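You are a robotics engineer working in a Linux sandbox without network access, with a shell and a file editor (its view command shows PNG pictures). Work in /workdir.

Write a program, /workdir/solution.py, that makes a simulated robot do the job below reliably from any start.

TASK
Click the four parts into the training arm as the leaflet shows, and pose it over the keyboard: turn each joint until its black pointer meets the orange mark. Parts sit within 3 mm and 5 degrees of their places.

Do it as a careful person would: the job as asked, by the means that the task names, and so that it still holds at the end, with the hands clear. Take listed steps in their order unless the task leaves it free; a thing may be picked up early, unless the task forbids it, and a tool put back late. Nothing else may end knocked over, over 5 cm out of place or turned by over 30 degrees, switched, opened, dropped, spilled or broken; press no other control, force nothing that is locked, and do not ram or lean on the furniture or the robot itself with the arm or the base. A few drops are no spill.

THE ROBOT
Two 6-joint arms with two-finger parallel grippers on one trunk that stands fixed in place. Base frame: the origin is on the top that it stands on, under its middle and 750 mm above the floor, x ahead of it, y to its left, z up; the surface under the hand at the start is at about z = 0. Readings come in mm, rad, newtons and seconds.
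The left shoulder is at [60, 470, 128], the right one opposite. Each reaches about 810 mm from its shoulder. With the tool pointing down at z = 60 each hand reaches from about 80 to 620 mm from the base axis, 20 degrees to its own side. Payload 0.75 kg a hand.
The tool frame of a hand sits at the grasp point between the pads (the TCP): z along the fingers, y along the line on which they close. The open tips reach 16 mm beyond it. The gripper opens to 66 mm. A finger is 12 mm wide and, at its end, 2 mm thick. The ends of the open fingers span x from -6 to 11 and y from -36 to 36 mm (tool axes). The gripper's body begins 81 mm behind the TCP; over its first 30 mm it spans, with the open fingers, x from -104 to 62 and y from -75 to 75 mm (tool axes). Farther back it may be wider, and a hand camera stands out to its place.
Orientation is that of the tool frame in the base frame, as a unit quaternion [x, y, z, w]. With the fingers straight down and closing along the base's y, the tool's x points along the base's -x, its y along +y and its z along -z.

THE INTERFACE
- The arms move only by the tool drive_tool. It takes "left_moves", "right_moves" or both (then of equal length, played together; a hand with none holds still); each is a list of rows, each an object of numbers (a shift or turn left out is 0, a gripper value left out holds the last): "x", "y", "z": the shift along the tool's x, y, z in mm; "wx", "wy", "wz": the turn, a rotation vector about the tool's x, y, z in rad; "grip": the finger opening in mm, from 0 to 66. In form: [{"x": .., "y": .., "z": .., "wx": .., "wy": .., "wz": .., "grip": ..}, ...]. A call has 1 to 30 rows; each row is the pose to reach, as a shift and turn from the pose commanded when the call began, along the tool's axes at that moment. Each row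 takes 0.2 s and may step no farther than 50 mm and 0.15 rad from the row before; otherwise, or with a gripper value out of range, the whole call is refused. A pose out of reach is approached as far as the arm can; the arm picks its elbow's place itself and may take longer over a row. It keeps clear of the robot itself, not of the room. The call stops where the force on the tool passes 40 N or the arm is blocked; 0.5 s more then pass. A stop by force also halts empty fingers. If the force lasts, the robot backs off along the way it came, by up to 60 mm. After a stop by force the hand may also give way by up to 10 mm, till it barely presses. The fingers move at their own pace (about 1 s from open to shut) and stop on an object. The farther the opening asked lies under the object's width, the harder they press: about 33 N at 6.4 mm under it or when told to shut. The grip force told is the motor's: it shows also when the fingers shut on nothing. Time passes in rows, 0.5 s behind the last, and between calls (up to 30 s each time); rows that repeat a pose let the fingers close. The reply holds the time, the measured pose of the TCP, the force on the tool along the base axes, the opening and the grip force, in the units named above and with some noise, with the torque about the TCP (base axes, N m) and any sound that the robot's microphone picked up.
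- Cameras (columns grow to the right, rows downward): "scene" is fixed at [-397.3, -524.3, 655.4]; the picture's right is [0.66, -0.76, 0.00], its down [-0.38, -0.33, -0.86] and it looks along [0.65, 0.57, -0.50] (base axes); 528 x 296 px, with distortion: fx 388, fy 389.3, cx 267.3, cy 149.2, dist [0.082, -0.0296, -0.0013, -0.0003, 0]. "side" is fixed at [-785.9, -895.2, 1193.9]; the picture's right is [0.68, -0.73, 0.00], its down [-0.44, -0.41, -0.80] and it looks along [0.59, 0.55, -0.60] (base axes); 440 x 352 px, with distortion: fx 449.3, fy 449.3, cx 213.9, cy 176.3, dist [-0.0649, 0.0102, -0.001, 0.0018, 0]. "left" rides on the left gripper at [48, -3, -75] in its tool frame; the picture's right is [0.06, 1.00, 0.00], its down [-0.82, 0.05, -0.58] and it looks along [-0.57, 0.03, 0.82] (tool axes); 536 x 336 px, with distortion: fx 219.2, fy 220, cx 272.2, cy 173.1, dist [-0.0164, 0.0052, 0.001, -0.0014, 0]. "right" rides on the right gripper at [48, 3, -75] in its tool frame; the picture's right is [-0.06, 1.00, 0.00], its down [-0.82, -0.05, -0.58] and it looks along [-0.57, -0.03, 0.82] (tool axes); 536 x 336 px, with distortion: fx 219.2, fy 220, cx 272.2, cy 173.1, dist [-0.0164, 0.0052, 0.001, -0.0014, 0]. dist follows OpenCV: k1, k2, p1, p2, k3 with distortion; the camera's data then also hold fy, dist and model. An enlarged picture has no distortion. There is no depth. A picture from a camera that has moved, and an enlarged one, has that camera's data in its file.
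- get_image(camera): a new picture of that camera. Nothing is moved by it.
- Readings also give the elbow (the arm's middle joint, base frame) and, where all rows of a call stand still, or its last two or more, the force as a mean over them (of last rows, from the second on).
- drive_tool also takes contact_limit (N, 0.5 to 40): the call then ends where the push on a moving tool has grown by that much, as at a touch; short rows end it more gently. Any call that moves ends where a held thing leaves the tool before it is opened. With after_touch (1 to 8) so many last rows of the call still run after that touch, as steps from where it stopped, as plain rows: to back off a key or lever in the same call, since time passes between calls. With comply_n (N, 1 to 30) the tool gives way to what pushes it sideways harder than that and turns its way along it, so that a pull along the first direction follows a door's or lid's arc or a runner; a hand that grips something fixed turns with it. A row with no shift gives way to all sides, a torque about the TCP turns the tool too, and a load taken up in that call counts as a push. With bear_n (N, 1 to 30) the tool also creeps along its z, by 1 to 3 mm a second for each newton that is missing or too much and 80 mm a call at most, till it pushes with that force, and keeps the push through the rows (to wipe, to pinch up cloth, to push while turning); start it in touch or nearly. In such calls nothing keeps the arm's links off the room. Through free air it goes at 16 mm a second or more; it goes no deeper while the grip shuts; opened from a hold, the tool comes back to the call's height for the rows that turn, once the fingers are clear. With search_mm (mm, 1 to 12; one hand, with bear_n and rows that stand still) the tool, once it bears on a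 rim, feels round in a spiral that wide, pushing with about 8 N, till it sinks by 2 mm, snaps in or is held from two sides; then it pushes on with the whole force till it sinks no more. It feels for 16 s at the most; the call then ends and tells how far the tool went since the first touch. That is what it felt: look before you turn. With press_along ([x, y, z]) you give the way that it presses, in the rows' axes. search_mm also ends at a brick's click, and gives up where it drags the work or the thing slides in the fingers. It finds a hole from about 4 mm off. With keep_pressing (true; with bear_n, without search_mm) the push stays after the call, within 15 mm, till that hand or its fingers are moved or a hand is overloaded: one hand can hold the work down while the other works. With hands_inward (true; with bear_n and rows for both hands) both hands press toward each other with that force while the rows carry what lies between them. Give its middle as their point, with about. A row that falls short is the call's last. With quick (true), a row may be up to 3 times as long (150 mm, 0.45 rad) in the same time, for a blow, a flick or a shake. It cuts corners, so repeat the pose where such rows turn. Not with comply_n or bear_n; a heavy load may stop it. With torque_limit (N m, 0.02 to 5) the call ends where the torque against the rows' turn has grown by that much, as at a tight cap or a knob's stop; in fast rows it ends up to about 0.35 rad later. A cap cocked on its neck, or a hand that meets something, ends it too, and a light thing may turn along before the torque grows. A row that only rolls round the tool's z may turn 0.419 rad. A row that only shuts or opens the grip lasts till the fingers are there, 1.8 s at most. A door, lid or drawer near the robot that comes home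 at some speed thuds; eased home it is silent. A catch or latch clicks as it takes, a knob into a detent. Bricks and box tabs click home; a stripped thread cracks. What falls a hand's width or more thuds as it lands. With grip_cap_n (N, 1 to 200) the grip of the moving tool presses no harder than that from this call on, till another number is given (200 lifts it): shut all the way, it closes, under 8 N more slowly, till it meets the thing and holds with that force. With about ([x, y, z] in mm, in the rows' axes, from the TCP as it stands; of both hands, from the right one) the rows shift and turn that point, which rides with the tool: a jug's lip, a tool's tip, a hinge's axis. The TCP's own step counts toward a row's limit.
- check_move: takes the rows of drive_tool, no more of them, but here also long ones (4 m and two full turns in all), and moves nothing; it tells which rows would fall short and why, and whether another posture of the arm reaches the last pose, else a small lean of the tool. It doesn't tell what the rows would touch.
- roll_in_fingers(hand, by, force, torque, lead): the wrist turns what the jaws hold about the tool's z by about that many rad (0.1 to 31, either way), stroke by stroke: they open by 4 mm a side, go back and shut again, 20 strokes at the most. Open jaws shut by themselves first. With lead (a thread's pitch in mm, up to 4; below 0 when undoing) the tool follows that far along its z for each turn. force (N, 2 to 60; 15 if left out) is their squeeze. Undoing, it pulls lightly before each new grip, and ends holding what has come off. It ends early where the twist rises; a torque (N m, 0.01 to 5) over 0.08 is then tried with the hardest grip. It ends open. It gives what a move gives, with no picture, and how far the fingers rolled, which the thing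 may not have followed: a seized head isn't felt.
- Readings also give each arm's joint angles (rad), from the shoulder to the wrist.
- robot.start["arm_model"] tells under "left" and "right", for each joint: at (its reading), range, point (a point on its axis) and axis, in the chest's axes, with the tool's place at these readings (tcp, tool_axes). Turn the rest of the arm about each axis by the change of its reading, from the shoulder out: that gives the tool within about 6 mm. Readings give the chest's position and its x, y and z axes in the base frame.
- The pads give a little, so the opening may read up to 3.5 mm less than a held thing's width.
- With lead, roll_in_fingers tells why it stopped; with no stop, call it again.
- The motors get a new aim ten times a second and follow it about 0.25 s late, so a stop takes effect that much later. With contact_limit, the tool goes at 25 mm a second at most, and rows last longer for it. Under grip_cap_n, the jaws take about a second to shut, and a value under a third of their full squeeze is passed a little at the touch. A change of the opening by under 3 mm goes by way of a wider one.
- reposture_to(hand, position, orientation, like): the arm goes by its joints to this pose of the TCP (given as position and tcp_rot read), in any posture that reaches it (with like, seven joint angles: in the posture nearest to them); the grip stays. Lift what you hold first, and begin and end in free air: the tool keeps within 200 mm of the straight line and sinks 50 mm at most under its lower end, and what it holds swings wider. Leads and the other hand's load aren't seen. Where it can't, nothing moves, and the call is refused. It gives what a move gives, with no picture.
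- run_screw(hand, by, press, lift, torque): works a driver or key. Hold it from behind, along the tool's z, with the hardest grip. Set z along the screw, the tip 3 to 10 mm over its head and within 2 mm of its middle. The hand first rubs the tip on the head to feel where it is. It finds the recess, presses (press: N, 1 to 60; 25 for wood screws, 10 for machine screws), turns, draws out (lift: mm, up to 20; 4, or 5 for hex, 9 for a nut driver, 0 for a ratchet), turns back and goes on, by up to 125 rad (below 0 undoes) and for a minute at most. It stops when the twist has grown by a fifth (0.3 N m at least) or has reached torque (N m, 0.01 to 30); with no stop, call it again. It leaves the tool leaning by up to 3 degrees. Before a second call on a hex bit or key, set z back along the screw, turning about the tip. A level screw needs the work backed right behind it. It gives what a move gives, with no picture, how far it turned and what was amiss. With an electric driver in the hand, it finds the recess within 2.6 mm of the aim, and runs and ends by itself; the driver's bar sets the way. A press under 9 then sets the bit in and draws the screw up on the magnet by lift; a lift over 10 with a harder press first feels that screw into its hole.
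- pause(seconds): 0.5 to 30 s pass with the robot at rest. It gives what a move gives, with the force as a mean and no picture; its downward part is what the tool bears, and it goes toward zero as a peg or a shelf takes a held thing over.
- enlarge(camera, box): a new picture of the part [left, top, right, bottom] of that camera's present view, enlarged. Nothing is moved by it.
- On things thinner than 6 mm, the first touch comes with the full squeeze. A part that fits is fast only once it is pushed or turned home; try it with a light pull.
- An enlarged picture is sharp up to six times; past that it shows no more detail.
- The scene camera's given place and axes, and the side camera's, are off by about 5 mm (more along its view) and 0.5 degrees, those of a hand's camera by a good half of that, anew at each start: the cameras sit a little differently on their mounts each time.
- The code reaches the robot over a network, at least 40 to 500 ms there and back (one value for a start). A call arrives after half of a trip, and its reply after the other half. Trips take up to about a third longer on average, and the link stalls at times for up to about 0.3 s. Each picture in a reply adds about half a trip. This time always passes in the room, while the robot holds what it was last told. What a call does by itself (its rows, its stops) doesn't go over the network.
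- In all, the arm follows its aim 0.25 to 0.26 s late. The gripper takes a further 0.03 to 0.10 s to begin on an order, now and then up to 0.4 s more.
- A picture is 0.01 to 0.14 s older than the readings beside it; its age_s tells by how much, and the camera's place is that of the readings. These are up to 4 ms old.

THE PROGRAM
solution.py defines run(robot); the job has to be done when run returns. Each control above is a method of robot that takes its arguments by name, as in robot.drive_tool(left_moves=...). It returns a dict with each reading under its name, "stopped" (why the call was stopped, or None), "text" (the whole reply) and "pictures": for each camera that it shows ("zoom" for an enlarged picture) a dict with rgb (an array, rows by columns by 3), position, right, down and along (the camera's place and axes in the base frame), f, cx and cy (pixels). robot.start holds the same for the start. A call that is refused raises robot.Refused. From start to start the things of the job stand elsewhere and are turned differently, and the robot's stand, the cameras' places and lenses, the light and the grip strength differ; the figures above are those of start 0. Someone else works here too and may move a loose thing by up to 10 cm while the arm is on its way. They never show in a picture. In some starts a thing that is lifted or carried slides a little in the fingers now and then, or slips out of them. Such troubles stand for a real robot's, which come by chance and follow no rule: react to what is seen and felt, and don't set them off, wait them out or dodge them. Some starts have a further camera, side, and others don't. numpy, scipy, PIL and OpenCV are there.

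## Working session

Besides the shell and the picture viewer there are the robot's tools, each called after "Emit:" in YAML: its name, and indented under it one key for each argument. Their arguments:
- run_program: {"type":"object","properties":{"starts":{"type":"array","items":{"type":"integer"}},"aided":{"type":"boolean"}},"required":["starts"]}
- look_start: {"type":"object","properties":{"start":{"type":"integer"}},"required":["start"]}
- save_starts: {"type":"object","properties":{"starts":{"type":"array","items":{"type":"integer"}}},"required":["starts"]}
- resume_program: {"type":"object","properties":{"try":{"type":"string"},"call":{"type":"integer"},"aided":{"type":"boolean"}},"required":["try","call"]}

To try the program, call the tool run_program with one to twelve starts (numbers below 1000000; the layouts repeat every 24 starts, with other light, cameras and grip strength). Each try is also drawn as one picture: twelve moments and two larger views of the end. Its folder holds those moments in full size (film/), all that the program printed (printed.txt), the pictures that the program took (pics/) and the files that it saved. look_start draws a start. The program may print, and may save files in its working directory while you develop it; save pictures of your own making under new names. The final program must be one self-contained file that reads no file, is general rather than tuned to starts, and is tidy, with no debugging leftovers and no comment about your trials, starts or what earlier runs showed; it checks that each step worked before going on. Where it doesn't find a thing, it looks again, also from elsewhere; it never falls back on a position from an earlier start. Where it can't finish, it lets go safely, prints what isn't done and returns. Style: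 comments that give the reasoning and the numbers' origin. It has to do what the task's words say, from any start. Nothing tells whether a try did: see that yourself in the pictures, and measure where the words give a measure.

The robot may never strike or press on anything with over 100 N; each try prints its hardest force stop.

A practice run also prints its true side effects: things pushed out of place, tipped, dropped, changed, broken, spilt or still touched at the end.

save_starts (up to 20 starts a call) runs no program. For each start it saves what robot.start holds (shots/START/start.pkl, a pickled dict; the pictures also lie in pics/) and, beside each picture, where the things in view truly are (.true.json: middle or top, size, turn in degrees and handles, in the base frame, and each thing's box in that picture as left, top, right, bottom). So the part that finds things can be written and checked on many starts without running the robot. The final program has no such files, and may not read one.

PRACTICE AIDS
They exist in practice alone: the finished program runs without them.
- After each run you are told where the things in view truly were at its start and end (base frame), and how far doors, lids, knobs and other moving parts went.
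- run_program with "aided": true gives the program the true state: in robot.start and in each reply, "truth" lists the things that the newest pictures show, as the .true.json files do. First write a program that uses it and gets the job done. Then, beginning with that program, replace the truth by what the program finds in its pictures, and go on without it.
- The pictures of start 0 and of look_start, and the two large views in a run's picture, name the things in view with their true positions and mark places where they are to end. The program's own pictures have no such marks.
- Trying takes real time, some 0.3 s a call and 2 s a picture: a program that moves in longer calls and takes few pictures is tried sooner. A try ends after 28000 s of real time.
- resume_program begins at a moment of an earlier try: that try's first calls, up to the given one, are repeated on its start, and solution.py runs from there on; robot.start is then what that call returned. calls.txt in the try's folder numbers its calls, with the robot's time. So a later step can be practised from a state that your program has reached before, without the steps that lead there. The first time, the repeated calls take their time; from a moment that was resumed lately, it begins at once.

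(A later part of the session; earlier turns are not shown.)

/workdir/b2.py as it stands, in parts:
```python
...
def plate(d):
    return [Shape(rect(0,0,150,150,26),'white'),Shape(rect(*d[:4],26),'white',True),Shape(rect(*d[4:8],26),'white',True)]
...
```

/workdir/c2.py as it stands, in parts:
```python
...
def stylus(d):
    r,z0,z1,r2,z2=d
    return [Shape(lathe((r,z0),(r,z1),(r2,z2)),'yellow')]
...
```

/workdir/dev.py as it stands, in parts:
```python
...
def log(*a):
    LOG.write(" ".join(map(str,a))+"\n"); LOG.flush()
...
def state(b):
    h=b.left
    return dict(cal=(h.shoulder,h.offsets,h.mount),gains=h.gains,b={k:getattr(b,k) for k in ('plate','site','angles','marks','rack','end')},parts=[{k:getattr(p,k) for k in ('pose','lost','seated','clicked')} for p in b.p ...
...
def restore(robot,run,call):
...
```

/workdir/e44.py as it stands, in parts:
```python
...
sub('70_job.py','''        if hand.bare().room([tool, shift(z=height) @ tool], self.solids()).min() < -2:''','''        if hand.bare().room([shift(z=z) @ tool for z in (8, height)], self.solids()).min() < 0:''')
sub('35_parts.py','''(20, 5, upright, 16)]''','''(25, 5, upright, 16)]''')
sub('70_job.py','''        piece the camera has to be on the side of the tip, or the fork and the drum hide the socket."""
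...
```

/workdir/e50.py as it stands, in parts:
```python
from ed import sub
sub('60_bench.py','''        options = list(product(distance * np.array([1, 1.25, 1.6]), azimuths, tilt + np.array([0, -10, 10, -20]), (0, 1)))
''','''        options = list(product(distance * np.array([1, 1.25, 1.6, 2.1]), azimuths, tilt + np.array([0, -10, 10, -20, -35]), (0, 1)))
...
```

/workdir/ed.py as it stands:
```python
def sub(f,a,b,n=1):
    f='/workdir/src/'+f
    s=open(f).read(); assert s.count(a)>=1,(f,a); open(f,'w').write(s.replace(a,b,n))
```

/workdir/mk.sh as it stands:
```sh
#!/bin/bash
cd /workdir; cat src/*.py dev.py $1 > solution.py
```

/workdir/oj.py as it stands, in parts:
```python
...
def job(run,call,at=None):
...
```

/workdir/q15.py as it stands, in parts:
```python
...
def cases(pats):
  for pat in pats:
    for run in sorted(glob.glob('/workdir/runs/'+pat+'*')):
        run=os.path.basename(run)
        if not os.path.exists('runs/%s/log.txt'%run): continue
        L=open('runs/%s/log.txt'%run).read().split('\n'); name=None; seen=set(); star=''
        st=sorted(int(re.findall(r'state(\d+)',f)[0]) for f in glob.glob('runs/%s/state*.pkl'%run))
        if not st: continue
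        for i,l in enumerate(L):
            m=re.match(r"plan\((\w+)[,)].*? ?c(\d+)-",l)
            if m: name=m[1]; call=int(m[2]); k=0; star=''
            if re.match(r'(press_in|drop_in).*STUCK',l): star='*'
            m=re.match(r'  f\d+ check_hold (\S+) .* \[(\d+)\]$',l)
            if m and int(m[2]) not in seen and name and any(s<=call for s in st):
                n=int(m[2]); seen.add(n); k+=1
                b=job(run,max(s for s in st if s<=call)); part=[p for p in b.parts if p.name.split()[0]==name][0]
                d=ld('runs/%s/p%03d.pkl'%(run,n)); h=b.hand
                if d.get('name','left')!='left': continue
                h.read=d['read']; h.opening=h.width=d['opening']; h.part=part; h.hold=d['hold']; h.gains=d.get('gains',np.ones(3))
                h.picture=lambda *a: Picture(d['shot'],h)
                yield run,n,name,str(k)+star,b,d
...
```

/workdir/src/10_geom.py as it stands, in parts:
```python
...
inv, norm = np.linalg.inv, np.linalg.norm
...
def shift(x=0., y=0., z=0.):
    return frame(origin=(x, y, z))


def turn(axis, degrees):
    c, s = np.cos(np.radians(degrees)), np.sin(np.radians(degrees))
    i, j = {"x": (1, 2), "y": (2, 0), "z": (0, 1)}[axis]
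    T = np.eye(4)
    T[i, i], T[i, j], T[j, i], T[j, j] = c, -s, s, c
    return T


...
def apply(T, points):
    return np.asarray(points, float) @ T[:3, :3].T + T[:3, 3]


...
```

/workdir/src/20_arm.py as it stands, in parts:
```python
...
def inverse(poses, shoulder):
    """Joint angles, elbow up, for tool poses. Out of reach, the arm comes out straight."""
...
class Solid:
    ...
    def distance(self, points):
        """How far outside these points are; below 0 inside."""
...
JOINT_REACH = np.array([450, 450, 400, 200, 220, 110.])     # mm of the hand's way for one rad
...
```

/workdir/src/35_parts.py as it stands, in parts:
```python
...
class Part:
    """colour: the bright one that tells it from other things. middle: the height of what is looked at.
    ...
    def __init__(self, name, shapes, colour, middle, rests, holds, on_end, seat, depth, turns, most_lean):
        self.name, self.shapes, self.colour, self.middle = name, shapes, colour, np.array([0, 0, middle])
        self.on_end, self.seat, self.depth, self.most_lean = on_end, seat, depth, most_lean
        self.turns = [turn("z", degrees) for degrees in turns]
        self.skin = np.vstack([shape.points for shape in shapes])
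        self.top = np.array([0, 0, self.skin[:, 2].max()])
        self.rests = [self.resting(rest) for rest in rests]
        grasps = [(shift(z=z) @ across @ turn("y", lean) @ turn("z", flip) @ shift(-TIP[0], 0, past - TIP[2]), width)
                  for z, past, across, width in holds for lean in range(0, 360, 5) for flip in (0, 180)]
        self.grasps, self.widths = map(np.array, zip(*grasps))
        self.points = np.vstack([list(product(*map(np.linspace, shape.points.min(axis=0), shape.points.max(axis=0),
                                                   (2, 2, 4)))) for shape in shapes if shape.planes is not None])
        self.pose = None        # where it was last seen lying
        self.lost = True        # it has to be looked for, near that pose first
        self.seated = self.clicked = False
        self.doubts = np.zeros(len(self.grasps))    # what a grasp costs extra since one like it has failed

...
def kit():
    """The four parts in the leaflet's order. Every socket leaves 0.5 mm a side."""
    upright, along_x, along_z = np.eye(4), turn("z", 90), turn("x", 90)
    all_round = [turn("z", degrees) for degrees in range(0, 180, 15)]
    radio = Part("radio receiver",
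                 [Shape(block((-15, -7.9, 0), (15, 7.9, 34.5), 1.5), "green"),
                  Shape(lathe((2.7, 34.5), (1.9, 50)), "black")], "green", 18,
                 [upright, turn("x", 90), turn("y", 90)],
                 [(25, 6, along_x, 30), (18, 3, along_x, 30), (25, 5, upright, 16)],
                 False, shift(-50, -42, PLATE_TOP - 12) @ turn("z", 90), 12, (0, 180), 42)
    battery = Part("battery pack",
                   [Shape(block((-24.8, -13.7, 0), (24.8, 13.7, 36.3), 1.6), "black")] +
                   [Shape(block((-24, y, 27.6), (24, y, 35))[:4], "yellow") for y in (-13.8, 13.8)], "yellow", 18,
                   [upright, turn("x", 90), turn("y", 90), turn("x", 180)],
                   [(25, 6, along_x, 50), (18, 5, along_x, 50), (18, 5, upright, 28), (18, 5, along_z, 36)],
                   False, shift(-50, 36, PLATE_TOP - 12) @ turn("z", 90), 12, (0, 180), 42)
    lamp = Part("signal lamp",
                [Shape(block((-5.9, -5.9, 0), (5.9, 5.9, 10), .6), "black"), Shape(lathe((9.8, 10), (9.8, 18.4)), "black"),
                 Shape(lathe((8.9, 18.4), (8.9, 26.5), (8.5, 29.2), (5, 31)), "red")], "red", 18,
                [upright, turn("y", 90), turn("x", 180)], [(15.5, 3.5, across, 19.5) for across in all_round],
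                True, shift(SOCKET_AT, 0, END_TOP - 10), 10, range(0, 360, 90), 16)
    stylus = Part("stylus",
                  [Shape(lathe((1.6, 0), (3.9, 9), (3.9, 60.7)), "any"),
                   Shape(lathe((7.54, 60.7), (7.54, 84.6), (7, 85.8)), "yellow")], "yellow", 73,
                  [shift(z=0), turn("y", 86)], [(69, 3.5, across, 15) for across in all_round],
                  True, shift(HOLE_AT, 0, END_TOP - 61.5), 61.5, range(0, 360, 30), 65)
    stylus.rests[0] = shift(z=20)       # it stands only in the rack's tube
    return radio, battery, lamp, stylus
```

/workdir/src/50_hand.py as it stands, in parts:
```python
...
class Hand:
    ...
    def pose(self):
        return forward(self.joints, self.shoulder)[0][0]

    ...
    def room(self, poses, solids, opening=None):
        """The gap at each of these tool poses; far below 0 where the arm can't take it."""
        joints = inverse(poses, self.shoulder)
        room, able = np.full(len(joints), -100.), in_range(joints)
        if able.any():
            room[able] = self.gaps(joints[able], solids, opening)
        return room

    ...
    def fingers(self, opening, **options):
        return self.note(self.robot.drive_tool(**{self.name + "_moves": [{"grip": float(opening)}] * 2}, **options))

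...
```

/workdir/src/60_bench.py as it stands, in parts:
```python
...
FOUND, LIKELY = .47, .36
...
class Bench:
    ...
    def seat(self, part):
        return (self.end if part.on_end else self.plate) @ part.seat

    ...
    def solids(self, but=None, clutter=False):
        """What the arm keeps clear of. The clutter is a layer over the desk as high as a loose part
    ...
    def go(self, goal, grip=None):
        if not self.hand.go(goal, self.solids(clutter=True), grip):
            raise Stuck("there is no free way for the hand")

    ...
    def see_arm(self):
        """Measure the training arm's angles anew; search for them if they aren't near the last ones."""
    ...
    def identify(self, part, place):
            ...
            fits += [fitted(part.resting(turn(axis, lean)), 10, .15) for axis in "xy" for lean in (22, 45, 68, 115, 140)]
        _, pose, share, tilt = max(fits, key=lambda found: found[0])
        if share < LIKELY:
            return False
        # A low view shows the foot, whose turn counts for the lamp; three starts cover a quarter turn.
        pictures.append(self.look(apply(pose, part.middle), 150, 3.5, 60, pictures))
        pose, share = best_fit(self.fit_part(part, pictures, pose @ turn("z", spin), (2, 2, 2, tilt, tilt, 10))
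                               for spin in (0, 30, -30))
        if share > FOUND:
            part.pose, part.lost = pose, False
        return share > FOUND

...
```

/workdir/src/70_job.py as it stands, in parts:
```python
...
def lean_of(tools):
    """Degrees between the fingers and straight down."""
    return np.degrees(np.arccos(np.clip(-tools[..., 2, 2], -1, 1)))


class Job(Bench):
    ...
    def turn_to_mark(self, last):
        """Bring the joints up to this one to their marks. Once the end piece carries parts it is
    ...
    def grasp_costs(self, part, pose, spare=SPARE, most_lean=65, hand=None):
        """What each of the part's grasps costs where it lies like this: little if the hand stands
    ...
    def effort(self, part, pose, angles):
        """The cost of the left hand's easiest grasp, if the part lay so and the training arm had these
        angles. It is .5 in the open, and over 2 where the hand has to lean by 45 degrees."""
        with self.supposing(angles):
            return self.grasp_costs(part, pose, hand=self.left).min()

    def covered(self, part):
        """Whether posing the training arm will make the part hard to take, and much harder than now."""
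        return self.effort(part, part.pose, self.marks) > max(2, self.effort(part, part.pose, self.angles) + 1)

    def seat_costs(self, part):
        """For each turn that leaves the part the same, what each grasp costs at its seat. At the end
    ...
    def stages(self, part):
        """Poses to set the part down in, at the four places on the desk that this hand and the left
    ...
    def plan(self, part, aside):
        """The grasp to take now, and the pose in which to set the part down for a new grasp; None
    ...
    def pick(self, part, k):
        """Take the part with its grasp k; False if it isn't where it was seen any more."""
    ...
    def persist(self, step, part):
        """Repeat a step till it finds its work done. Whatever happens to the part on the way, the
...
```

View /workdir/runs/057_start2016/film.png

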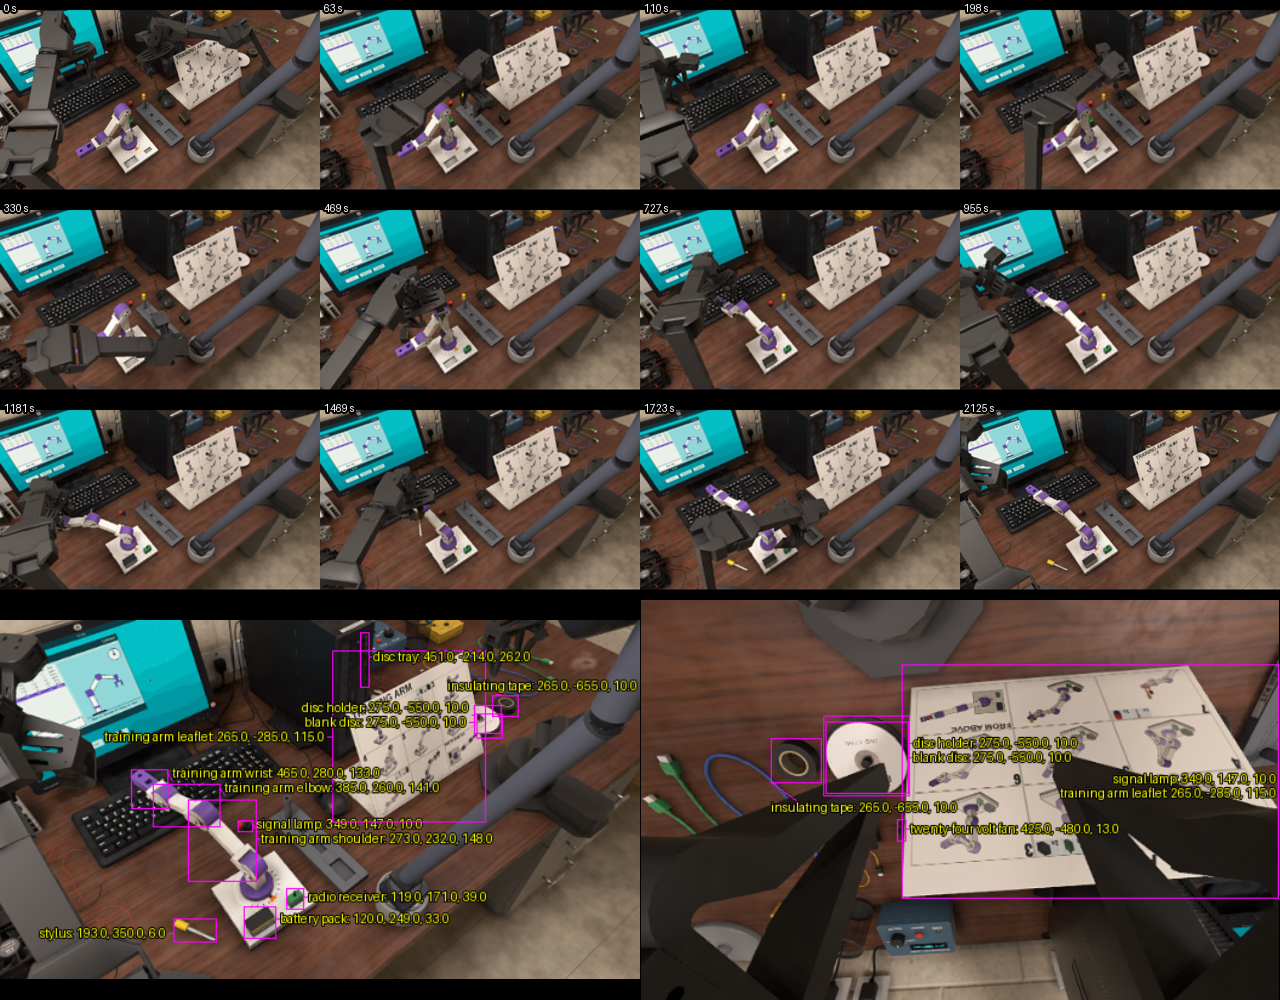

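```bash
cd /workdir && ls runs/057_start2016/state*; cat > q17.py <<'EOF'
from oj import *
b=job('057_start2016',574); p=b.parts[3]; print(b.angles,p.pose,p.doubts.max())
sc=b.seat_costs(p); d=sc.min(0)
leans=np.tile(np.repeat(np.arange(0,360,5),2),12); flips=np.tile([0,1],72*12); acr=np.repeat(np.arange(0,180,15),144)
def tab(c,name):
    print(name)
    for f in (0,1):
        print(' flip',f,' '.join('%d:%.1f(%d)'%(l,c[(leans==l)&(flips==f)].min(),np.isfinite(c[(leans==l)&(flips==f)]).sum()) for l in range(0,360,5) if np.isfinite(c[(leans==l)&(flips==f)]).any()))
tab(d,'seat'); here=b.grasp_costs(p,p.pose); tab(here,'here'); print(np.unique(acr[np.isfinite(here)]))
st=b.stages(p); print(len(st)); costs=np.array([b.grasp_costs(p,s) for s in st])
for s,c in zip(st,costs):
    if np.isfinite((c+d).min()): print(np.round(apply(s,p.middle)),np.round(s[:3,2],1),'%.1f'%(c+d).min(),'%.1f'%(c+here).min(), leans[np.argmin(c+d)])
EOF
python3 q17.py
```

```text
runs/057_start2016/state435.pkl
runs/057_start2016/state453.pkl
runs/057_start2016/state458.pkl
runs/057_start2016/state498.pkl
runs/057_start2016/state516.pkl
runs/057_start2016/state521.pkl
runs/057_start2016/state528.pkl
runs/057_start2016/state541.pkl
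runs/057_start2016/state574.pkl
runs/057_start2016/state580.pkl
runs/057_start2016/state594.pkl
runs/057_start2016/state600.pkl
runs/057_start2016/state612.pkl
runs/057_start2016/state618.pkl
runs/057_start2016/state632.pkl
runs/057_start2016/state638.pkl
runs/057_start2016/state652.pkl
runs/057_start2016/state658.pkl
runs/057_start2016/state670.pkl
runs/057_start2016/state675.pkl
runs/057_start2016/state688.pkl
runs/057_start2016/state694.pkl
runs/057_start2016/state708.pkl
runs/057_start2016/state714.pkl
runs/057_start2016/state726.pkl
runs/057_start2016/state731.pkl
runs/057_start2016/state744.pkl
runs/057_start2016/state750.pkl
[ 14.81  59.88 -44.15 -15.02] [[  0.06  -0.48   0.88 150.04]
 [  0.02   0.88   0.48 328.01]
 [ -1.    -0.01   0.06   4.1 ]
 [  0.     0.     0.     1.  ]] 0.0
seat
 flip 0 150:12.1(6) 155:11.5(6) 160:11.0(6) 175:2.3(6) 180:1.8(12) 185:2.0(12) 190:2.4(12) 195:2.8(12) 200:3.4(6) 205:4.2(6) 210:5.2(6)
 flip 1 150:5.2(6) 155:4.2(6) 160:3.4(6) 165:2.8(12) 170:2.4(12) 175:2.0(12) 180:1.8(12) 185:2.3(6) 200:11.0(6) 205:11.5(6) 210:12.1(6)
here
 flip 0 85:1.3(1) 90:1.2(1) 95:1.2(1) 100:1.3(1) 105:1.5(1) 110:1.7(1) 115:1.9(1) 120:2.3(1) 125:2.6(1) 130:3.1(1) 135:3.5(1) 140:4.0(1)
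 flip 1 85:2.0(1) 90:1.2(1) 95:1.2(1) 100:1.3(1) 105:1.5(1) 110:1.7(1) 115:1.9(1) 120:2.3(1) 125:2.6(1) 130:3.1(1) 135:3.5(1) 140:4.0(1) 145:4.6(1)
[0]
96
```

```bash
cd /workdir && cat > q17.py <<'EOF'
from oj import *
leans=np.tile(np.repeat(np.arange(0,360,5),2),12); flips=np.tile([0,1],72*12); acr=np.repeat(np.arange(0,180,15),144)
def tab(c,name):
    print(name,' '.join('%d:%.1f(%d)'%(l,c[(leans==l)&(flips==0)].min(),np.isfinite(c[(leans==l)&(flips==0)]).sum()) for l in range(0,360,5) if np.isfinite(c[(leans==l)&(flips==0)]).any()))
import os
for run in ('056_start2019','056_start2018','056_start2017'):
    st=max(int(re.findall(r'state(\d+)',f)[0]) for f in glob.glob('runs/%s/state*.pkl'%run))
    b=job(run,st); old=b.parts[3]; print(run,b.plate[:2,3])
    for z,past in ((69,3.5),(74,3.5),(78,3.5)):
        p=Part('stylus',old.shapes,'yellow',73,[shift(z=0),turn('y',86)],[(z,past,turn('z',a),15) for a in range(0,180,15)],True,old.seat,61.5,range(0,360,30),65)
        b.parts=b.parts[:3]+(p,)
        tab(b.seat_costs(p).min(0),' seat %d'%z)
        p.pose=shift(330,b.plate[1,3]+150)@turn('z',200)@p.rests[1]; tab(b.grasp_costs(p,p.pose),'   here')
EOF
python3 q17.py
```

```text
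056_start2019 [173.65 158.47]
 seat 69 150:12.1(6) 155:11.4(6) 160:10.9(6) 175:2.2(6) 180:1.8(12) 185:2.0(12) 190:2.4(12) 195:2.8(12) 200:3.4(6) 205:4.2(6) 210:5.1(6)
   here 60:2.7(1) 65:2.3(1) 70:2.1(1) 75:2.3(1) 80:1.9(1) 85:2.0(1) 90:1.2(1) 95:1.6(1)
 seat 74 130:10.9(6) 135:10.3(6) 140:9.8(6) 145:9.4(6) 150:9.1(6) 155:9.0(12) 160:8.9(12) 175:2.2(6) 180:0.9(12) 185:0.8(12) 190:0.9(12) 195:1.1(12) 200:1.4(12) 205:1.7(12) 210:2.2(6) 215:2.9(6) 220:4.4(6)
   here 60:2.5(1) 65:2.2(1) 70:2.2(1) 75:2.3(1) 80:2.2(1) 85:1.6(1) 90:1.1(1)
 seat 78 130:9.9(6) 135:9.7(6) 140:9.4(6) 145:9.2(6) 150:9.0(12) 155:8.8(12) 160:8.9(12) 165:9.5(6) 180:0.8(12) 185:0.5(12) 190:0.7(12) 195:0.9(12) 200:1.2(12) 205:1.6(12) 210:2.1(12) 215:2.6(6) 220:3.3(6)
   here 60:2.4(1) 65:2.3(1) 70:2.4(1) 75:2.1(1) 80:2.1(1) 85:1.2(1) 90:1.6(1)
056_start2018 [178.03 211.82]
 seat 69 150:12.1(6) 155:11.4(6) 160:10.9(6) 175:3.4(6) 180:1.8(12) 185:2.0(12) 190:2.4(12) 195:2.8(12) 200:3.4(6) 205:4.2(6) 210:5.1(6)
   here 60:2.7(1) 65:2.3(1) 70:2.3(1) 75:2.3(1) 80:2.2(1) 85:1.6(1) 90:1.2(1) 95:3.7(1)
 seat 74 130:11.0(6) 135:10.3(6) 140:9.8(6) 145:9.4(6) 150:9.2(6) 155:9.0(12) 160:9.0(12) 175:3.6(6) 180:0.9(12) 185:0.8(12) 190:0.9(12) 195:1.1(12) 200:1.4(12) 205:1.7(12) 210:2.2(6) 215:2.9(6) 220:4.3(6)
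   here 60:2.5(1) 65:2.3(1) 70:2.5(1) 75:2.1(1) 80:2.1(1) 85:1.2(1) 90:1.6(1)
 seat 78 130:10.0(6) 135:9.7(6) 140:9.4(6) 145:9.2(6) 150:9.0(12) 155:8.8(12) 160:9.0(12) 165:9.5(6) 175:3.9(6) 180:0.8(12) 185:0.5(12) 190:0.7(12) 195:0.9(12) 200:1.2(12) 205:1.6(12) 210:2.1(12) 215:2.6(6) 220:3.3(6)
   here 60:2.4(1) 65:2.5(1) 70:2.5(1) 75:2.3(1) 80:1.7(1) 85:1.2(1) 90:3.5(1)
056_start2017 [167.59 264.8 ]
 seat 69 150:12.1(6) 155:11.4(6) 160:10.9(6) 175:2.4(6) 180:1.8(12) 185:2.0(12) 190:2.4(12) 195:2.8(12) 200:3.4(6) 205:4.2(6) 210:5.2(6)
   here 95:1.6(1)
 seat 74 130:11.0(6) 135:10.4(6) 140:9.8(6) 145:9.4(6) 150:9.2(6) 155:9.0(12) 160:8.9(12) 175:2.5(6) 180:0.9(12) 185:0.8(12) 190:0.9(12) 195:1.1(12) 200:1.4(12) 205:1.7(12) 210:2.2(6) 215:2.9(6) 220:4.3(6)
   here 
 seat 78 130:10.0(6) 135:9.7(6) 140:9.4(6) 145:9.2(6) 150:9.0(12) 155:8.9(12) 160:8.8(12) 165:9.5(6) 175:2.6(6) 180:0.8(12) 185:0.5(12) 190:0.7(12) 195:0.9(12) 200:1.2(12) 205:1.6(12) 210:2.1(12) 215:2.7(6) 220:3.3(6)
   here 90:1.8(1)
```

```bash
cd /workdir && cat > e51.py <<'EOF'
from ed import sub
sub('35_parts.py','''[(69, 3.5, across, 15) for across in all_round],''','''[(z, 3.5, across, 15) for z in (69, 77) for across in all_round],''')
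sub('35_parts.py','''    return radio, battery, lamp, stylus
''','''    # The upper hold leaves less of the knob to slide on. It is for a stylus that lies flat, as the
    # hand can then lean by 45 degrees both at the desk and at the socket.
    stylus.doubts[len(stylus.doubts) // 2:] = 3
    return radio, battery, lamp, stylus
''')
sub('35_parts.py','''# what a grasp costs extra since one like it has failed''','''# what a grasp costs extra, as when one like it has failed''')
EOF
python3 e51.py; cat > q18.py <<'EOF'
from oj import *
import time
rng=np.random.default_rng(int(sys.argv[2]))
run=sys.argv[1]
st=max(int(re.findall(r'state(\d+)',f)[0]) for f in glob.glob('runs/%s/state*.pkl'%run))
b=job(run,st); p=b.parts[3]; p.seated=False; p.lost=False
p.pose=b.rack@shift(100,0,19); print('in tube',b.plan(p,False)[0],len(p.grasps))
for i in range(14):
    while True:
        xy=rng.uniform((60,-200),(250,200)); p.pose=b.plate@shift(*xy)@turn('z',rng.uniform(0,360))@p.rests[1]@turn('z',rng.uniform(0,360))
        if min(s.distance(apply(p.pose,p.skin)).min() for s in b.solids('stylus') if s.name!='desk')>0: break
    t=time.time(); out=[np.round(xy),'eff %.1f'%b.effort(p,p.pose,b.angles)]
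    if b.effort(p,p.pose,b.angles)<np.inf:
      for r in range(4):
        try: k,s=b.plan(p,False)
        except Stuck: out.append('STUCK'); p.lost=False; break
        out.append('k%d lean %.0f'%(k,lean_of(p.pose@p.grasps[k])))
        if s is None:
            sp=p.turns[np.argmin(b.seat_costs(p)[:,k])]; T=b.seat(p)@sp@p.grasps[k]; out.append('seat lean %.0f cost %.1f'%(lean_of(T),b.seat_costs(p)[:,k].min())); break
        p.pose=s@turn('z',rng.uniform(-40,40)); out.append('-> %s'%np.round(apply(inv(b.plate)@s,p.middle)[:2]))
    print(*out,'%.0fs'%(time.time()-t))
EOF
nproc; for r in 2019 2018 2017; do python3 q18.py 056_start$r $r > v/o$r.txt & done; wait; cat v/o2019.txt v/o2018.txt v/o2017.txt
```

```text
2
in tube 71 3456
[ 98. -28.] eff inf 0s
[190.  12.] eff 3.1 k916 lean 36 -> [110. 180.] k2651 lean 51 seat lean 33 cost 2.7 29s
[193.  21.] eff inf 0s
[178. -95.] eff 1.1 STUCK 11s
[204. -68.] eff 1.3 STUCK 11s
[ 88. 179.] eff 1.0 STUCK 13s
[ 213. -159.] eff 3.0 k2068 lean 37 seat lean 48 cost 10.2 25s
[91. 88.] eff inf 0s
[ 160. -108.] eff inf 0s
[108. 171.] eff 1.3 k971 lean 4 -> [170. 180.] k2973 lean 37 seat lean 48 cost 10.2 33s
[192.  46.] eff inf 0s
[ 226. -132.] eff 1.6 k1546 lean 7 -> [170. 180.] k1785 lean 46 seat lean 38 cost 3.3 34s
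[215. -46.] eff 1.4 k970 lean 5 -> [170. 180.] STUCK 27s
[230. -47.] eff 1.8 k1620 lean 8 -> [ 50. 180.] k1190 lean 1 -> [170. 180.] STUCK 37s
in tube 936 3456
[108. 115.] eff 1.4 k327 lean 6 -> [ -10. -240.] k471 lean 7 -> [200. 180.] k327 lean 6 -> [ -10. -240.] k2361 lean 46 seat lean 38 cost 3.4 73s
[132. -31.] eff 3.7 k461 lean 25 -> [140. 150.] k2073 lean 46 seat lean 38 cost 3.4 44s
[138.  24.] eff inf 0s
[ 240. -151.] eff inf 0s
[108.  33.] eff inf 0s
[205. 154.] eff 1.3 k2075 lean 51 seat lean 33 cost 2.7 27s
[105. 180.] eff 1.0 k394 lean 1 -> [ 50. 150.] k2392 lean 46 seat lean 38 cost 3.4 47s
[163. 197.] eff 1.2 k1547 lean 4 -> [200. 180.] STUCK 31s
[241. 145.] eff inf 0s
[ 98. 181.] eff 1.1 STUCK 11s
[216.  34.] eff 3.2 k1816 lean 46 seat lean 38 cost 3.4 16s
[104. 176.] eff 1.1 STUCK 7s
[173.  74.] eff 2.6 STUCK 8s
[136. 192.] eff 1.3 k1259 lean 4 -> [200. 180.] k3261 lean 37 seat lean 48 cost 10.2 24s
in tube 936 3456
[239.  14.] eff inf 0s
[ 68. 103.] eff inf 0s
[102.  31.] eff inf 0s
[195. 173.] eff 1.6 k2356 lean 37 seat lean 49 cost 10.2 28s
[149. -50.] eff 1.9 STUCK 14s
[159.  17.] eff inf 0s
[165. 121.] eff inf 0s
[ 70. 123.] eff 1.3 k1478 lean 5 -> [140. 150.] k2939 lean 51 seat lean 34 cost 2.7 45s
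[141.  50.] eff inf 0s
[158. 160.] eff 1.3 k106 lean 5 -> [-100. -120.] k1814 lean 51 seat lean 34 cost 2.7 43s
[149. -65.] eff 1.4 STUCK 18s
[196. -56.] eff 1.4 k1191 lean 5 -> [-100. -120.] k2939 lean 51 seat lean 34 cost 2.7 48s
[ 172. -117.] eff 1.3 k397 lean 4 -> [140. 150.] STUCK 29s
[142. 180.] eff 1.2 STUCK 11s
```

```bash
cd /workdir && cat > e52.py <<'EOF'
from ed import sub
sub('60_bench.py','''        if share > FOUND:
            part.pose, part.lost = pose, False
''','''        if part.name == "stylus" and pose[2, 2] < .5:       # it is round: count it as lying the way it is set down
            pose = pose @ turn("z", np.degrees(np.arctan2(-pose[2, 1], -pose[2, 0])))
        if share > FOUND:
            part.pose, part.lost = pose, False
''')
EOF
python3 e52.py; sed -i "s/@turn('z',rng.uniform(0,360))$//; s/p.pose=s@turn('z',rng.uniform(-40,40))/p.pose=shift(*rng.normal(size=2)*2)@s@turn('y',rng.normal()*.5)@turn('x',rng.normal()*2)/; s/range(14)/range(16)/" q18.py; grep -n "p.pose=" q18.py | cut -c1-150; for r in 2019 2018 2017; do python3 q18.py 056_start$r $r > v/o$r.txt & done; wait; cat v/o2019.txt v/o2018.txt v/o2017.txt | grep -v "eff inf"
```

```text
7:p.pose=b.rack@shift(100,0,19); print('in tube',b.plan(p,False)[0],len(p.grasps))
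10:        xy=rng.uniform((60,-200),(250,200)); p.pose=b.plate@shift(*xy)@turn('z',rng.uniform(0,360))@p.rests[1]
20:        p.pose=shift(*rng.normal(size=2)*2)@s@turn('y',rng.normal()*.5)@turn('x',rng.normal()*2); out.append('-> %s'%np.round(apply(inv(b.plate)@s,
in tube 71 3456
[147.  61.] eff 4.2 k18 lean 49 -> [110. 180.] k1787 lean 51 seat lean 33 cost 2.7 35s
[163. 128.] eff 2.0 k29 lean 24 -> [170. 180.] k1787 lean 51 seat lean 33 cost 2.7 24s
[123. -80.] eff 1.3 k37 lean 4 -> [110. 180.] k1787 lean 51 seat lean 33 cost 2.7 31s
[178. 199.] eff 1.0 k38 lean 1 -> [110. 180.] k1787 lean 51 seat lean 33 cost 2.7 37s
[117. 122.] eff 1.4 k1787 lean 51 seat lean 33 cost 2.7 23s
[ 96. 159.] eff 1.0 k1787 lean 51 seat lean 33 cost 2.7 18s
[197.  14.] eff 2.2 k1782 lean 41 seat lean 43 cost 9.7 19s
[199. 150.] eff 1.0 k40 lean 6 -> [-10. 150.] k1787 lean 52 seat lean 33 cost 2.7 40s
[107. 160.] eff 1.0 k1787 lean 51 seat lean 33 cost 2.7 24s
[227. -47.] eff 3.5 k36 lean 4 -> [110. 180.] k1787 lean 50 seat lean 33 cost 2.7 35s
[170. 189.] eff 1.0 k38 lean 1 -> [170. 180.] k1787 lean 51 seat lean 33 cost 2.7 25s
[109. 157.] eff 1.0 k1787 lean 51 seat lean 33 cost 2.7 12s
in tube 936 3456
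[140. -97.] eff 1.1 k38 lean 1 -> [140. 150.] k1787 lean 51 seat lean 33 cost 2.7 35s
[ 99. 176.] eff 1.0 k38 lean 1 -> [140. 150.] k1787 lean 51 seat lean 33 cost 2.7 25s
[171. -71.] eff 1.0 k39 lean 1 -> [200. 180.] k1787 lean 51 seat lean 33 cost 2.7 31s
[200. 192.] eff 1.0 k38 lean 1 -> [140. 150.] k1787 lean 51 seat lean 33 cost 2.7 37s
[218. 187.] eff 1.0 k39 lean 1 -> [200. 180.] k39 lean 2 -> [200. 180.] k1787 lean 50 seat lean 33 cost 2.7 47s
[ 60. 181.] eff 1.0 k38 lean 1 -> [140. 150.] k1787 lean 51 seat lean 33 cost 2.7 37s
[ 76. 174.] eff 1.0 k1785 lean 46 seat lean 38 cost 3.4 24s
[239. -80.] eff 1.3 k34 lean 9 -> [ 50. 150.] k1787 lean 51 seat lean 33 cost 2.7 37s
[173.  74.] eff 2.6 k1787 lean 51 seat lean 33 cost 2.7 20s
in tube 936 3456
[195. 173.] eff 1.0 k39 lean 1 -> [140. 150.] k1785 lean 45 seat lean 39 cost 3.4 40s
[163.  20.] eff 4.7 k16 lean 54 -> [140. 150.] k39 lean 1 -> [ 80. 150.] k1787 lean 51 seat lean 34 cost 2.7 50s
[142. -13.] eff 2.3 k27 lean 29 -> [ 200. -120.] k39 lean 2 -> [ 80. 150.] k1787 lean 51 seat lean 34 cost 2.7 62s
[209.  99.] eff 3.1 k1748 lean 44 -> [-100. -120.] k1787 lean 51 seat lean 34 cost 2.7 39s
[161. -60.] eff 1.8 k48 lean 26 -> [-100. -120.] k1787 lean 51 seat lean 34 cost 2.7 50s
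[ 204. -144.] eff 1.0 k38 lean 1 -> [140. 150.] k1787 lean 51 seat lean 34 cost 2.7 46s
[132. -57.] eff 2.0 k29 lean 24 -> [-100. -120.] k1787 lean 52 seat lean 34 cost 2.7 29s
[223. -50.] eff 1.8 k39 lean 1 -> [-100. -120.] k1787 lean 51 seat lean 34 cost 2.7 29s
[ 89. 130.] eff 1.5 k1787 lean 51 seat lean 34 cost 2.7 21s
```

```bash
cd /workdir && grep -n "^plan(stylus\|^plan(signal" runs/056_start201[789]/log.txt | cut -c1-90; cat > x7.py <<'EOF'

def _run(robot):
    job=restore(robot.r,RUN,CALL); part=job.parts[WHICH]; h=job.hand
    k,_=job.plan(part,False); job.pick(part,k)
    pose=job.plate@shift(*SPOT)
    tools=[pose@turn('z',y)@inv(h.hold) for y in range(0,360,20)]
    job.go(tools[np.argmax(np.minimum(h.room(tools,job.solids(clutter=True)),30)-norm((inverse(tools,h.shoulder)-h.joints)*JOINT_REACH,axis=1)/200)])
    h.fingers(50); part.pose,part.lost,h.part=h.pose@h.hold,True,None
    job.persist(job.click_in,part); job.see_arm(); job.turn_to_mark(3); print('Done.')
EOF
```

```text
runs/056_start2017/log.txt:194:plan(signal, False) c222-222 t508 -> (73, None) hand [366.2
runs/056_start2017/log.txt:236:plan(stylus, False) c318-318 t656 -> (649, None) hand [247.
runs/056_start2018/log.txt:196:plan(signal, False) c235-235 t537 -> (71, None) hand [306.6
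runs/056_start2018/log.txt:240:plan(stylus, False) c354-354 t716 -> (505, None) hand [258.
runs/056_start2019/log.txt:196:plan(signal, False) c253-253 t560 -> (74, None) hand [302.7
runs/056_start2019/log.txt:232:plan(stylus, False) c349-349 t711 -> (1226, None) hand [371
```

```bash
cd /workdir && (cat x7.py; echo "RUN,CALL,WHICH,SPOT='056_start2018',354,3,(190,-70,60)") > x.py; ./mk.sh x.py; cat > sl.sh <<'EOF'
#!/bin/bash
grep -v "^  f[0-9]* \(fitted\|best_fit\|see_end\|check_hold\|see_plate\|fit_angles\|survey\|inspect\)\|slab\|^see_plate\|^recover\|^free_hand\|^release\|^covered.*False\|heard: click\|^see_arm" /workdir/runs/$1*/log.txt | sed 's/leaflet \[[^]]*\]\[[^]]*\]//; s/ stopped stopped in row/ row/; s/ hand \[.*//' | cut -c1-${2:-170} | head -${3:-50}
EOF
chmod +x sl.sh
```

```text
(no output)
```

Emit:
resume_program:
  try: "056_start2018"
  call: 354
  aided: true

```text
start 2018: the program ran to its end; ended at 1383 s after 294 calls; force stops 0; side effects: none; picture: runs/058_start2018/film.png
truly, at the start (base frame, mm): battery pack middle [109.0, -31.0, 18.0], turned 110.0 degrees; radio receiver middle [359.0, 228.0, 25.0], turned -42.0 degrees; signal lamp middle [347.0, 166.0, 16.0], turned 80.0 degrees; stylus middle [330.0, 55.0, 63.0], turned 0.0 degrees; left mouse button middle [322.0, -44.0, 23.0], slid to -0.0 (shut 0.0, open 1.0); scroll wheel middle [325.0, -59.0, 22.0], turned to -0.0 degrees (shut 0.0, open 360.0); right mouse button middle [318.0, -73.0, 23.0], slid to -0.0 (shut 0.0, open 1.0); mouse middle [295.0, -55.0, 18.0], turned -98.0 degrees; training arm wrist middle [192.0, 348.0, 145.0], turned to -45.0 degrees (shut -75.0, open 75.0); arm kit rack middle [230.0, 55.0, 40.0], turned 0.0 degrees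; training arm elbow middle [192.0, 274.0, 166.0], turned to 45.0 degrees (shut -75.0, open 45.0); training arm shoulder middle [192.0, 210.0, 196.0], turned to 0.0 degrees (shut -30.0, open 75.0); disc tray middle [451.0, -214.0, 262.0], slid to 0.0 (shut 0.0, open 130.0); keypad point key middle [469.0, 21.0, 20.0], slid to -0.0 (shut 0.0, open 4.0); keypad enter key middle [479.0, 2.0, 21.0], slid to -0.0 (shut 0.0, open 4.0); keypad zero key middle [468.0, 49.0, 20.0], slid to -0.0 (shut 0.0, open 4.0)
truly, at the end (base frame, mm): battery pack middle [120.0, 246.0, 33.0], turned -90.0 degrees; radio receiver middle [120.0, 168.0, 39.0], turned -89.0 degrees; signal lamp middle [280.0, 445.0, 10.0], turned -85.0 degrees; stylus middle [492.0, 290.0, 123.0], turned -138.0 degrees; training arm leaflet middle [265.0, -285.0, 115.0], turned -90.0 degrees; usb stick middle [372.0, -192.0, 154.0], turned -177.0 degrees; training arm shoulder middle [273.0, 232.0, 147.0], turned to 60.4 degrees (shut -30.0, open 75.0); usb stick middle [330.0, -441.0, 8.0], turned -22.0 degrees; blank disc middle [275.0, -550.0, 10.0], turned -90.0 degrees; disc tray middle [451.0, -214.0, 262.0], slid to 0.0 (shut 0.0, open 130.0); disc holder middle [275.0, -550.0, 10.0], turned -90.0 degrees; training arm elbow middle [385.0, 262.0, 140.0], turned to -44.6 degrees (shut -75.0, open 45.0); training arm wrist middle [464.0, 283.0, 130.0], turned to -14.9 degrees (shut -75.0, open 75.0); twenty-four volt fan middle [425.0, -480.0, 13.0], turned -71.0 degrees; twenty-four volt fan rotor middle [425.0, -480.0, 11.0], turned to -0.0 degrees (shut 0.0, open 360.0); insulating tape middle [265.0, -655.0, 10.0], turned -90.0 degrees
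truly, parts that move: left mouse button slides from 0 (shut) to 1 (open) mm: -0 at the start, -0 to -0 on the way, -0 at the end; scroll wheel turns from 0 (shut) to 360 (open) degrees: -0 at the start, -0 to -0 on the way, -0 at the end; right mouse button slides from 0 (shut) to 1 (open) mm: -0 at the start, -0 to -0 on the way, -0 at the end; training arm wrist turns from -75 (shut) to 75 (open) degrees: -45 at the start, -45.5 to -14.8 on the way, -14.9 at the end; training arm elbow turns from -75 (shut) to 45 (open) degrees: 45 at the start, -44.7 to 45 on the way, -44.6 at the end; training arm shoulder turns from -30 (shut) to 75 (open) degrees: 0 at the start, 0 to 62.3 on the way, 60.4 at the end; disc tray slides from 0 (shut) to 130 (open) mm: 0 at the start, 0 to 0 on the way, 0 at the end; keypad point key slides from 0 (shut) to 4 (open) mm: -0 at the start, -0 to -0 on the way, -0 at the end
```

```bash
cd /workdir && ./sl.sh 058
```

```text
plan(stylus, False) c356-356 t711 -> (505, None)
  f001 pick 1.00 [0.07, -0.44, -0.1, -0.03, 0.02, -0.08] [1]
check_hold() c368-369 t738 -> None [ 3.3 -0.2 81. ] y45.2 t179.3
pick(stylus, 505) c356-369 t738 -> True
identify(stylus, [367.4 139.9 119. ]) c371-376 t753 -> False [367.9 138.9  67.2] y59.8 t0.9 | stylus [361.0, 169.0, 6.0][129.0, 86]
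survey() c376-391 t792 -> None [236.1  59.   -0. ] y-177.6 t0.1
likely_places(stylus) c391-391 t792 -> ([390. 189.  20.], [339. 261.  95.], [342. 198.  95.], [333. 129.  95.]) 
identify(stylus, [390. 189.  20.]) c391-400 t830 -> True [332.  151.5   3.8] y30.1 t86.2 | stylus [361.0, 169.0, 6.0][129.0, 86]
swing(.., [ 45.   61.4 -44.9 -14.3]) c400-424 t873 -> None
get_at(stylus) c400-424 t873 -> None
covered(stylus) c424-424 t873 -> True
plan(stylus, True) c424-424 t873 -> (38, [342.7  61.1   3.3] y60.0 t86.0)
  f033 pick 0.93 [0.93, 0.55, -0.14, -0.0, -0.0, 0.22] [16]
check_hold() c436-437 t914 -> None [72.2 -0.4 17.6] y-178.2 t95.2
pick(stylus, 38) c424-437 t914 -> True
check_hold() c438-439 t917 -> None [72.1 -0.2 17.6] y-179.1 t95.1
   ~~ c453 lower [-1.2, 0.8, -14.3] [-1.7, 1.1, -4.1] F[0, 0, 4] [-1.8, 1.1, -2.0] F[2, -1, 8] [-1.9, 1.1, -1.9] F[3, -1, 13] [-1.9, 1.2, -2.1] F[4, -2, 14] [-1.8, 1.0, -
   foot stylus [-313.82, -208.42, -81.46]
   !! c455 short 42 mm 6.4 deg; q0 [-0.82, 0.48, 1.6, -0.01, 0.98, -1.86] goal [-0.82, 0.39, 1.51, -0.01, 1.15, -1.87] now [-0.83, 0.45, 1.55, -0.02, 1.17, -1.87] 
put([342.7  61.1   3.3] y60.0 t86.0) c437-455 t942 -> None
identify(stylus, [379.2 124.2   7.8]) c455-463 t963 -> True [360.9  59.9   3. ] y90.8 t85.7 | stylus [351.0, 99.0, 6.0][-6.0, 86]
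swing(.., [ 15.   60.  -45.  -14.8]) c463-487 t1011 -> None
plan(stylus, False) c487-487 t1011 -> (39, [448.6 395.2   3.2] y-179.2 t85.7)
  f063 pick 0.95 [-0.01, -0.94, -0.01, 0.03, 0.0, -0.09] [24]
check_hold() c497-498 t1045 -> None [-65.6   1.1  19. ] y-0.2 t95.3
pick(stylus, 39) c487-498 t1045 -> True
check_hold() c500-501 t1053 -> None [-65.7   1.   19.1] y2.3 t95.3
   ~~ c517 lower [3.2, -0.8, -12.2] [-0.4, 0.0, -4.1] F[-4, 2, 2] [-1.9, 0.3, -0.1] F[-4, 2, 3] [-2.1, 0.3, 0.0] F[-2, 0, 6] [-2.3, 0.4, -0.6] F[2, -1, 8] [-2.2, 0.4, -0.
   foot stylus [-19.99, 110.33, -75.05]
put([448.6 395.2   3.2] y-179.2 t85.7) c498-519 t1079 -> None
identify(stylus, [375.9 393.7   9. ]) c519-527 t1111 -> True [447.6 387.    8.2] y175.3 t90.0 | stylus [398.0, 389.0, 12.0][102.0, 96]
plan(stylus, False) c527-527 t1111 -> (37, [189.8 299.3   3.3] y60.0 t86.0)
  f122 pick 0.73 [1.07, 0.49, -0.06, -0.0, -0.02, 3.12] [30]
check_hold() c536-537 t1148 -> None [-67.7   1.1   8.9] y-179.0 t89.7
pick(stylus, 37) c527-537 t1148 -> True
check_hold() c539-540 t1157 -> None [-67.6   1.2   8.6] y158.0 t89.7
   foot stylus [-295.25, 86.68, -81.82]
put([189.8 299.3   3.3] y60.0 t86.0) c537-545 t1168 -> None
identify(stylus, [226.4 362.    8.4]) c545-552 t1189 -> True [188.  300.4   4.8] y59.5 t86.4 | stylus [204.0, 335.0, 6.0][-40.0, 86]
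plan(stylus, False) c552-552 t1189 -> (1787, None)
  f151 pick 0.98 [1.01, 1.03, -0.22, 0.02, -0.03, 0.05] [36]
check_hold() c562-563 t1232 -> None [-40.9   1.1  75.9] y0.2 t145.4
pick(stylus, 1787) c552-563 t1232 -> True
check_hold() c568-569 t1242 -> None [-41.    0.9  75.9] y0.2 t145.4
   ~~ c591 lower [-0.5, -0.7, 0.3] [0.1, -1.0, 0.3] F[2, 0, 1] [0.2, -1.1, 0.3] F[2, -2, 1] [1.0, -1.7, 0.5] F[2, 0, 0] [2.2, -0.6, 0.2] F[0, 1, 0] [-0.0, 0.9, -3.1] F[-3
   ~~ c604 lower [-0.0, -1.1, -0.8] [-0.3, -0.9, -1.3] F[-1, 1, -1] [-0.4, -0.8, -1.5] F[-2, 1, -1] [-1.0, -0.0, -1.8] F[0, 1, 0] [-2.0, 0.9, -1.4] F[1, 0, 1] [0.2, 0.5, 
   foot stylus [-0.06, -0.74, 7.72]
drop_in(stylus, [0. 0. 0.] y0.0 t0.0) c563-624 t1322 -> None
inspect(stylus) c624-630 t1338 -> 0.53
   ** t1352.8 heard: snap
```

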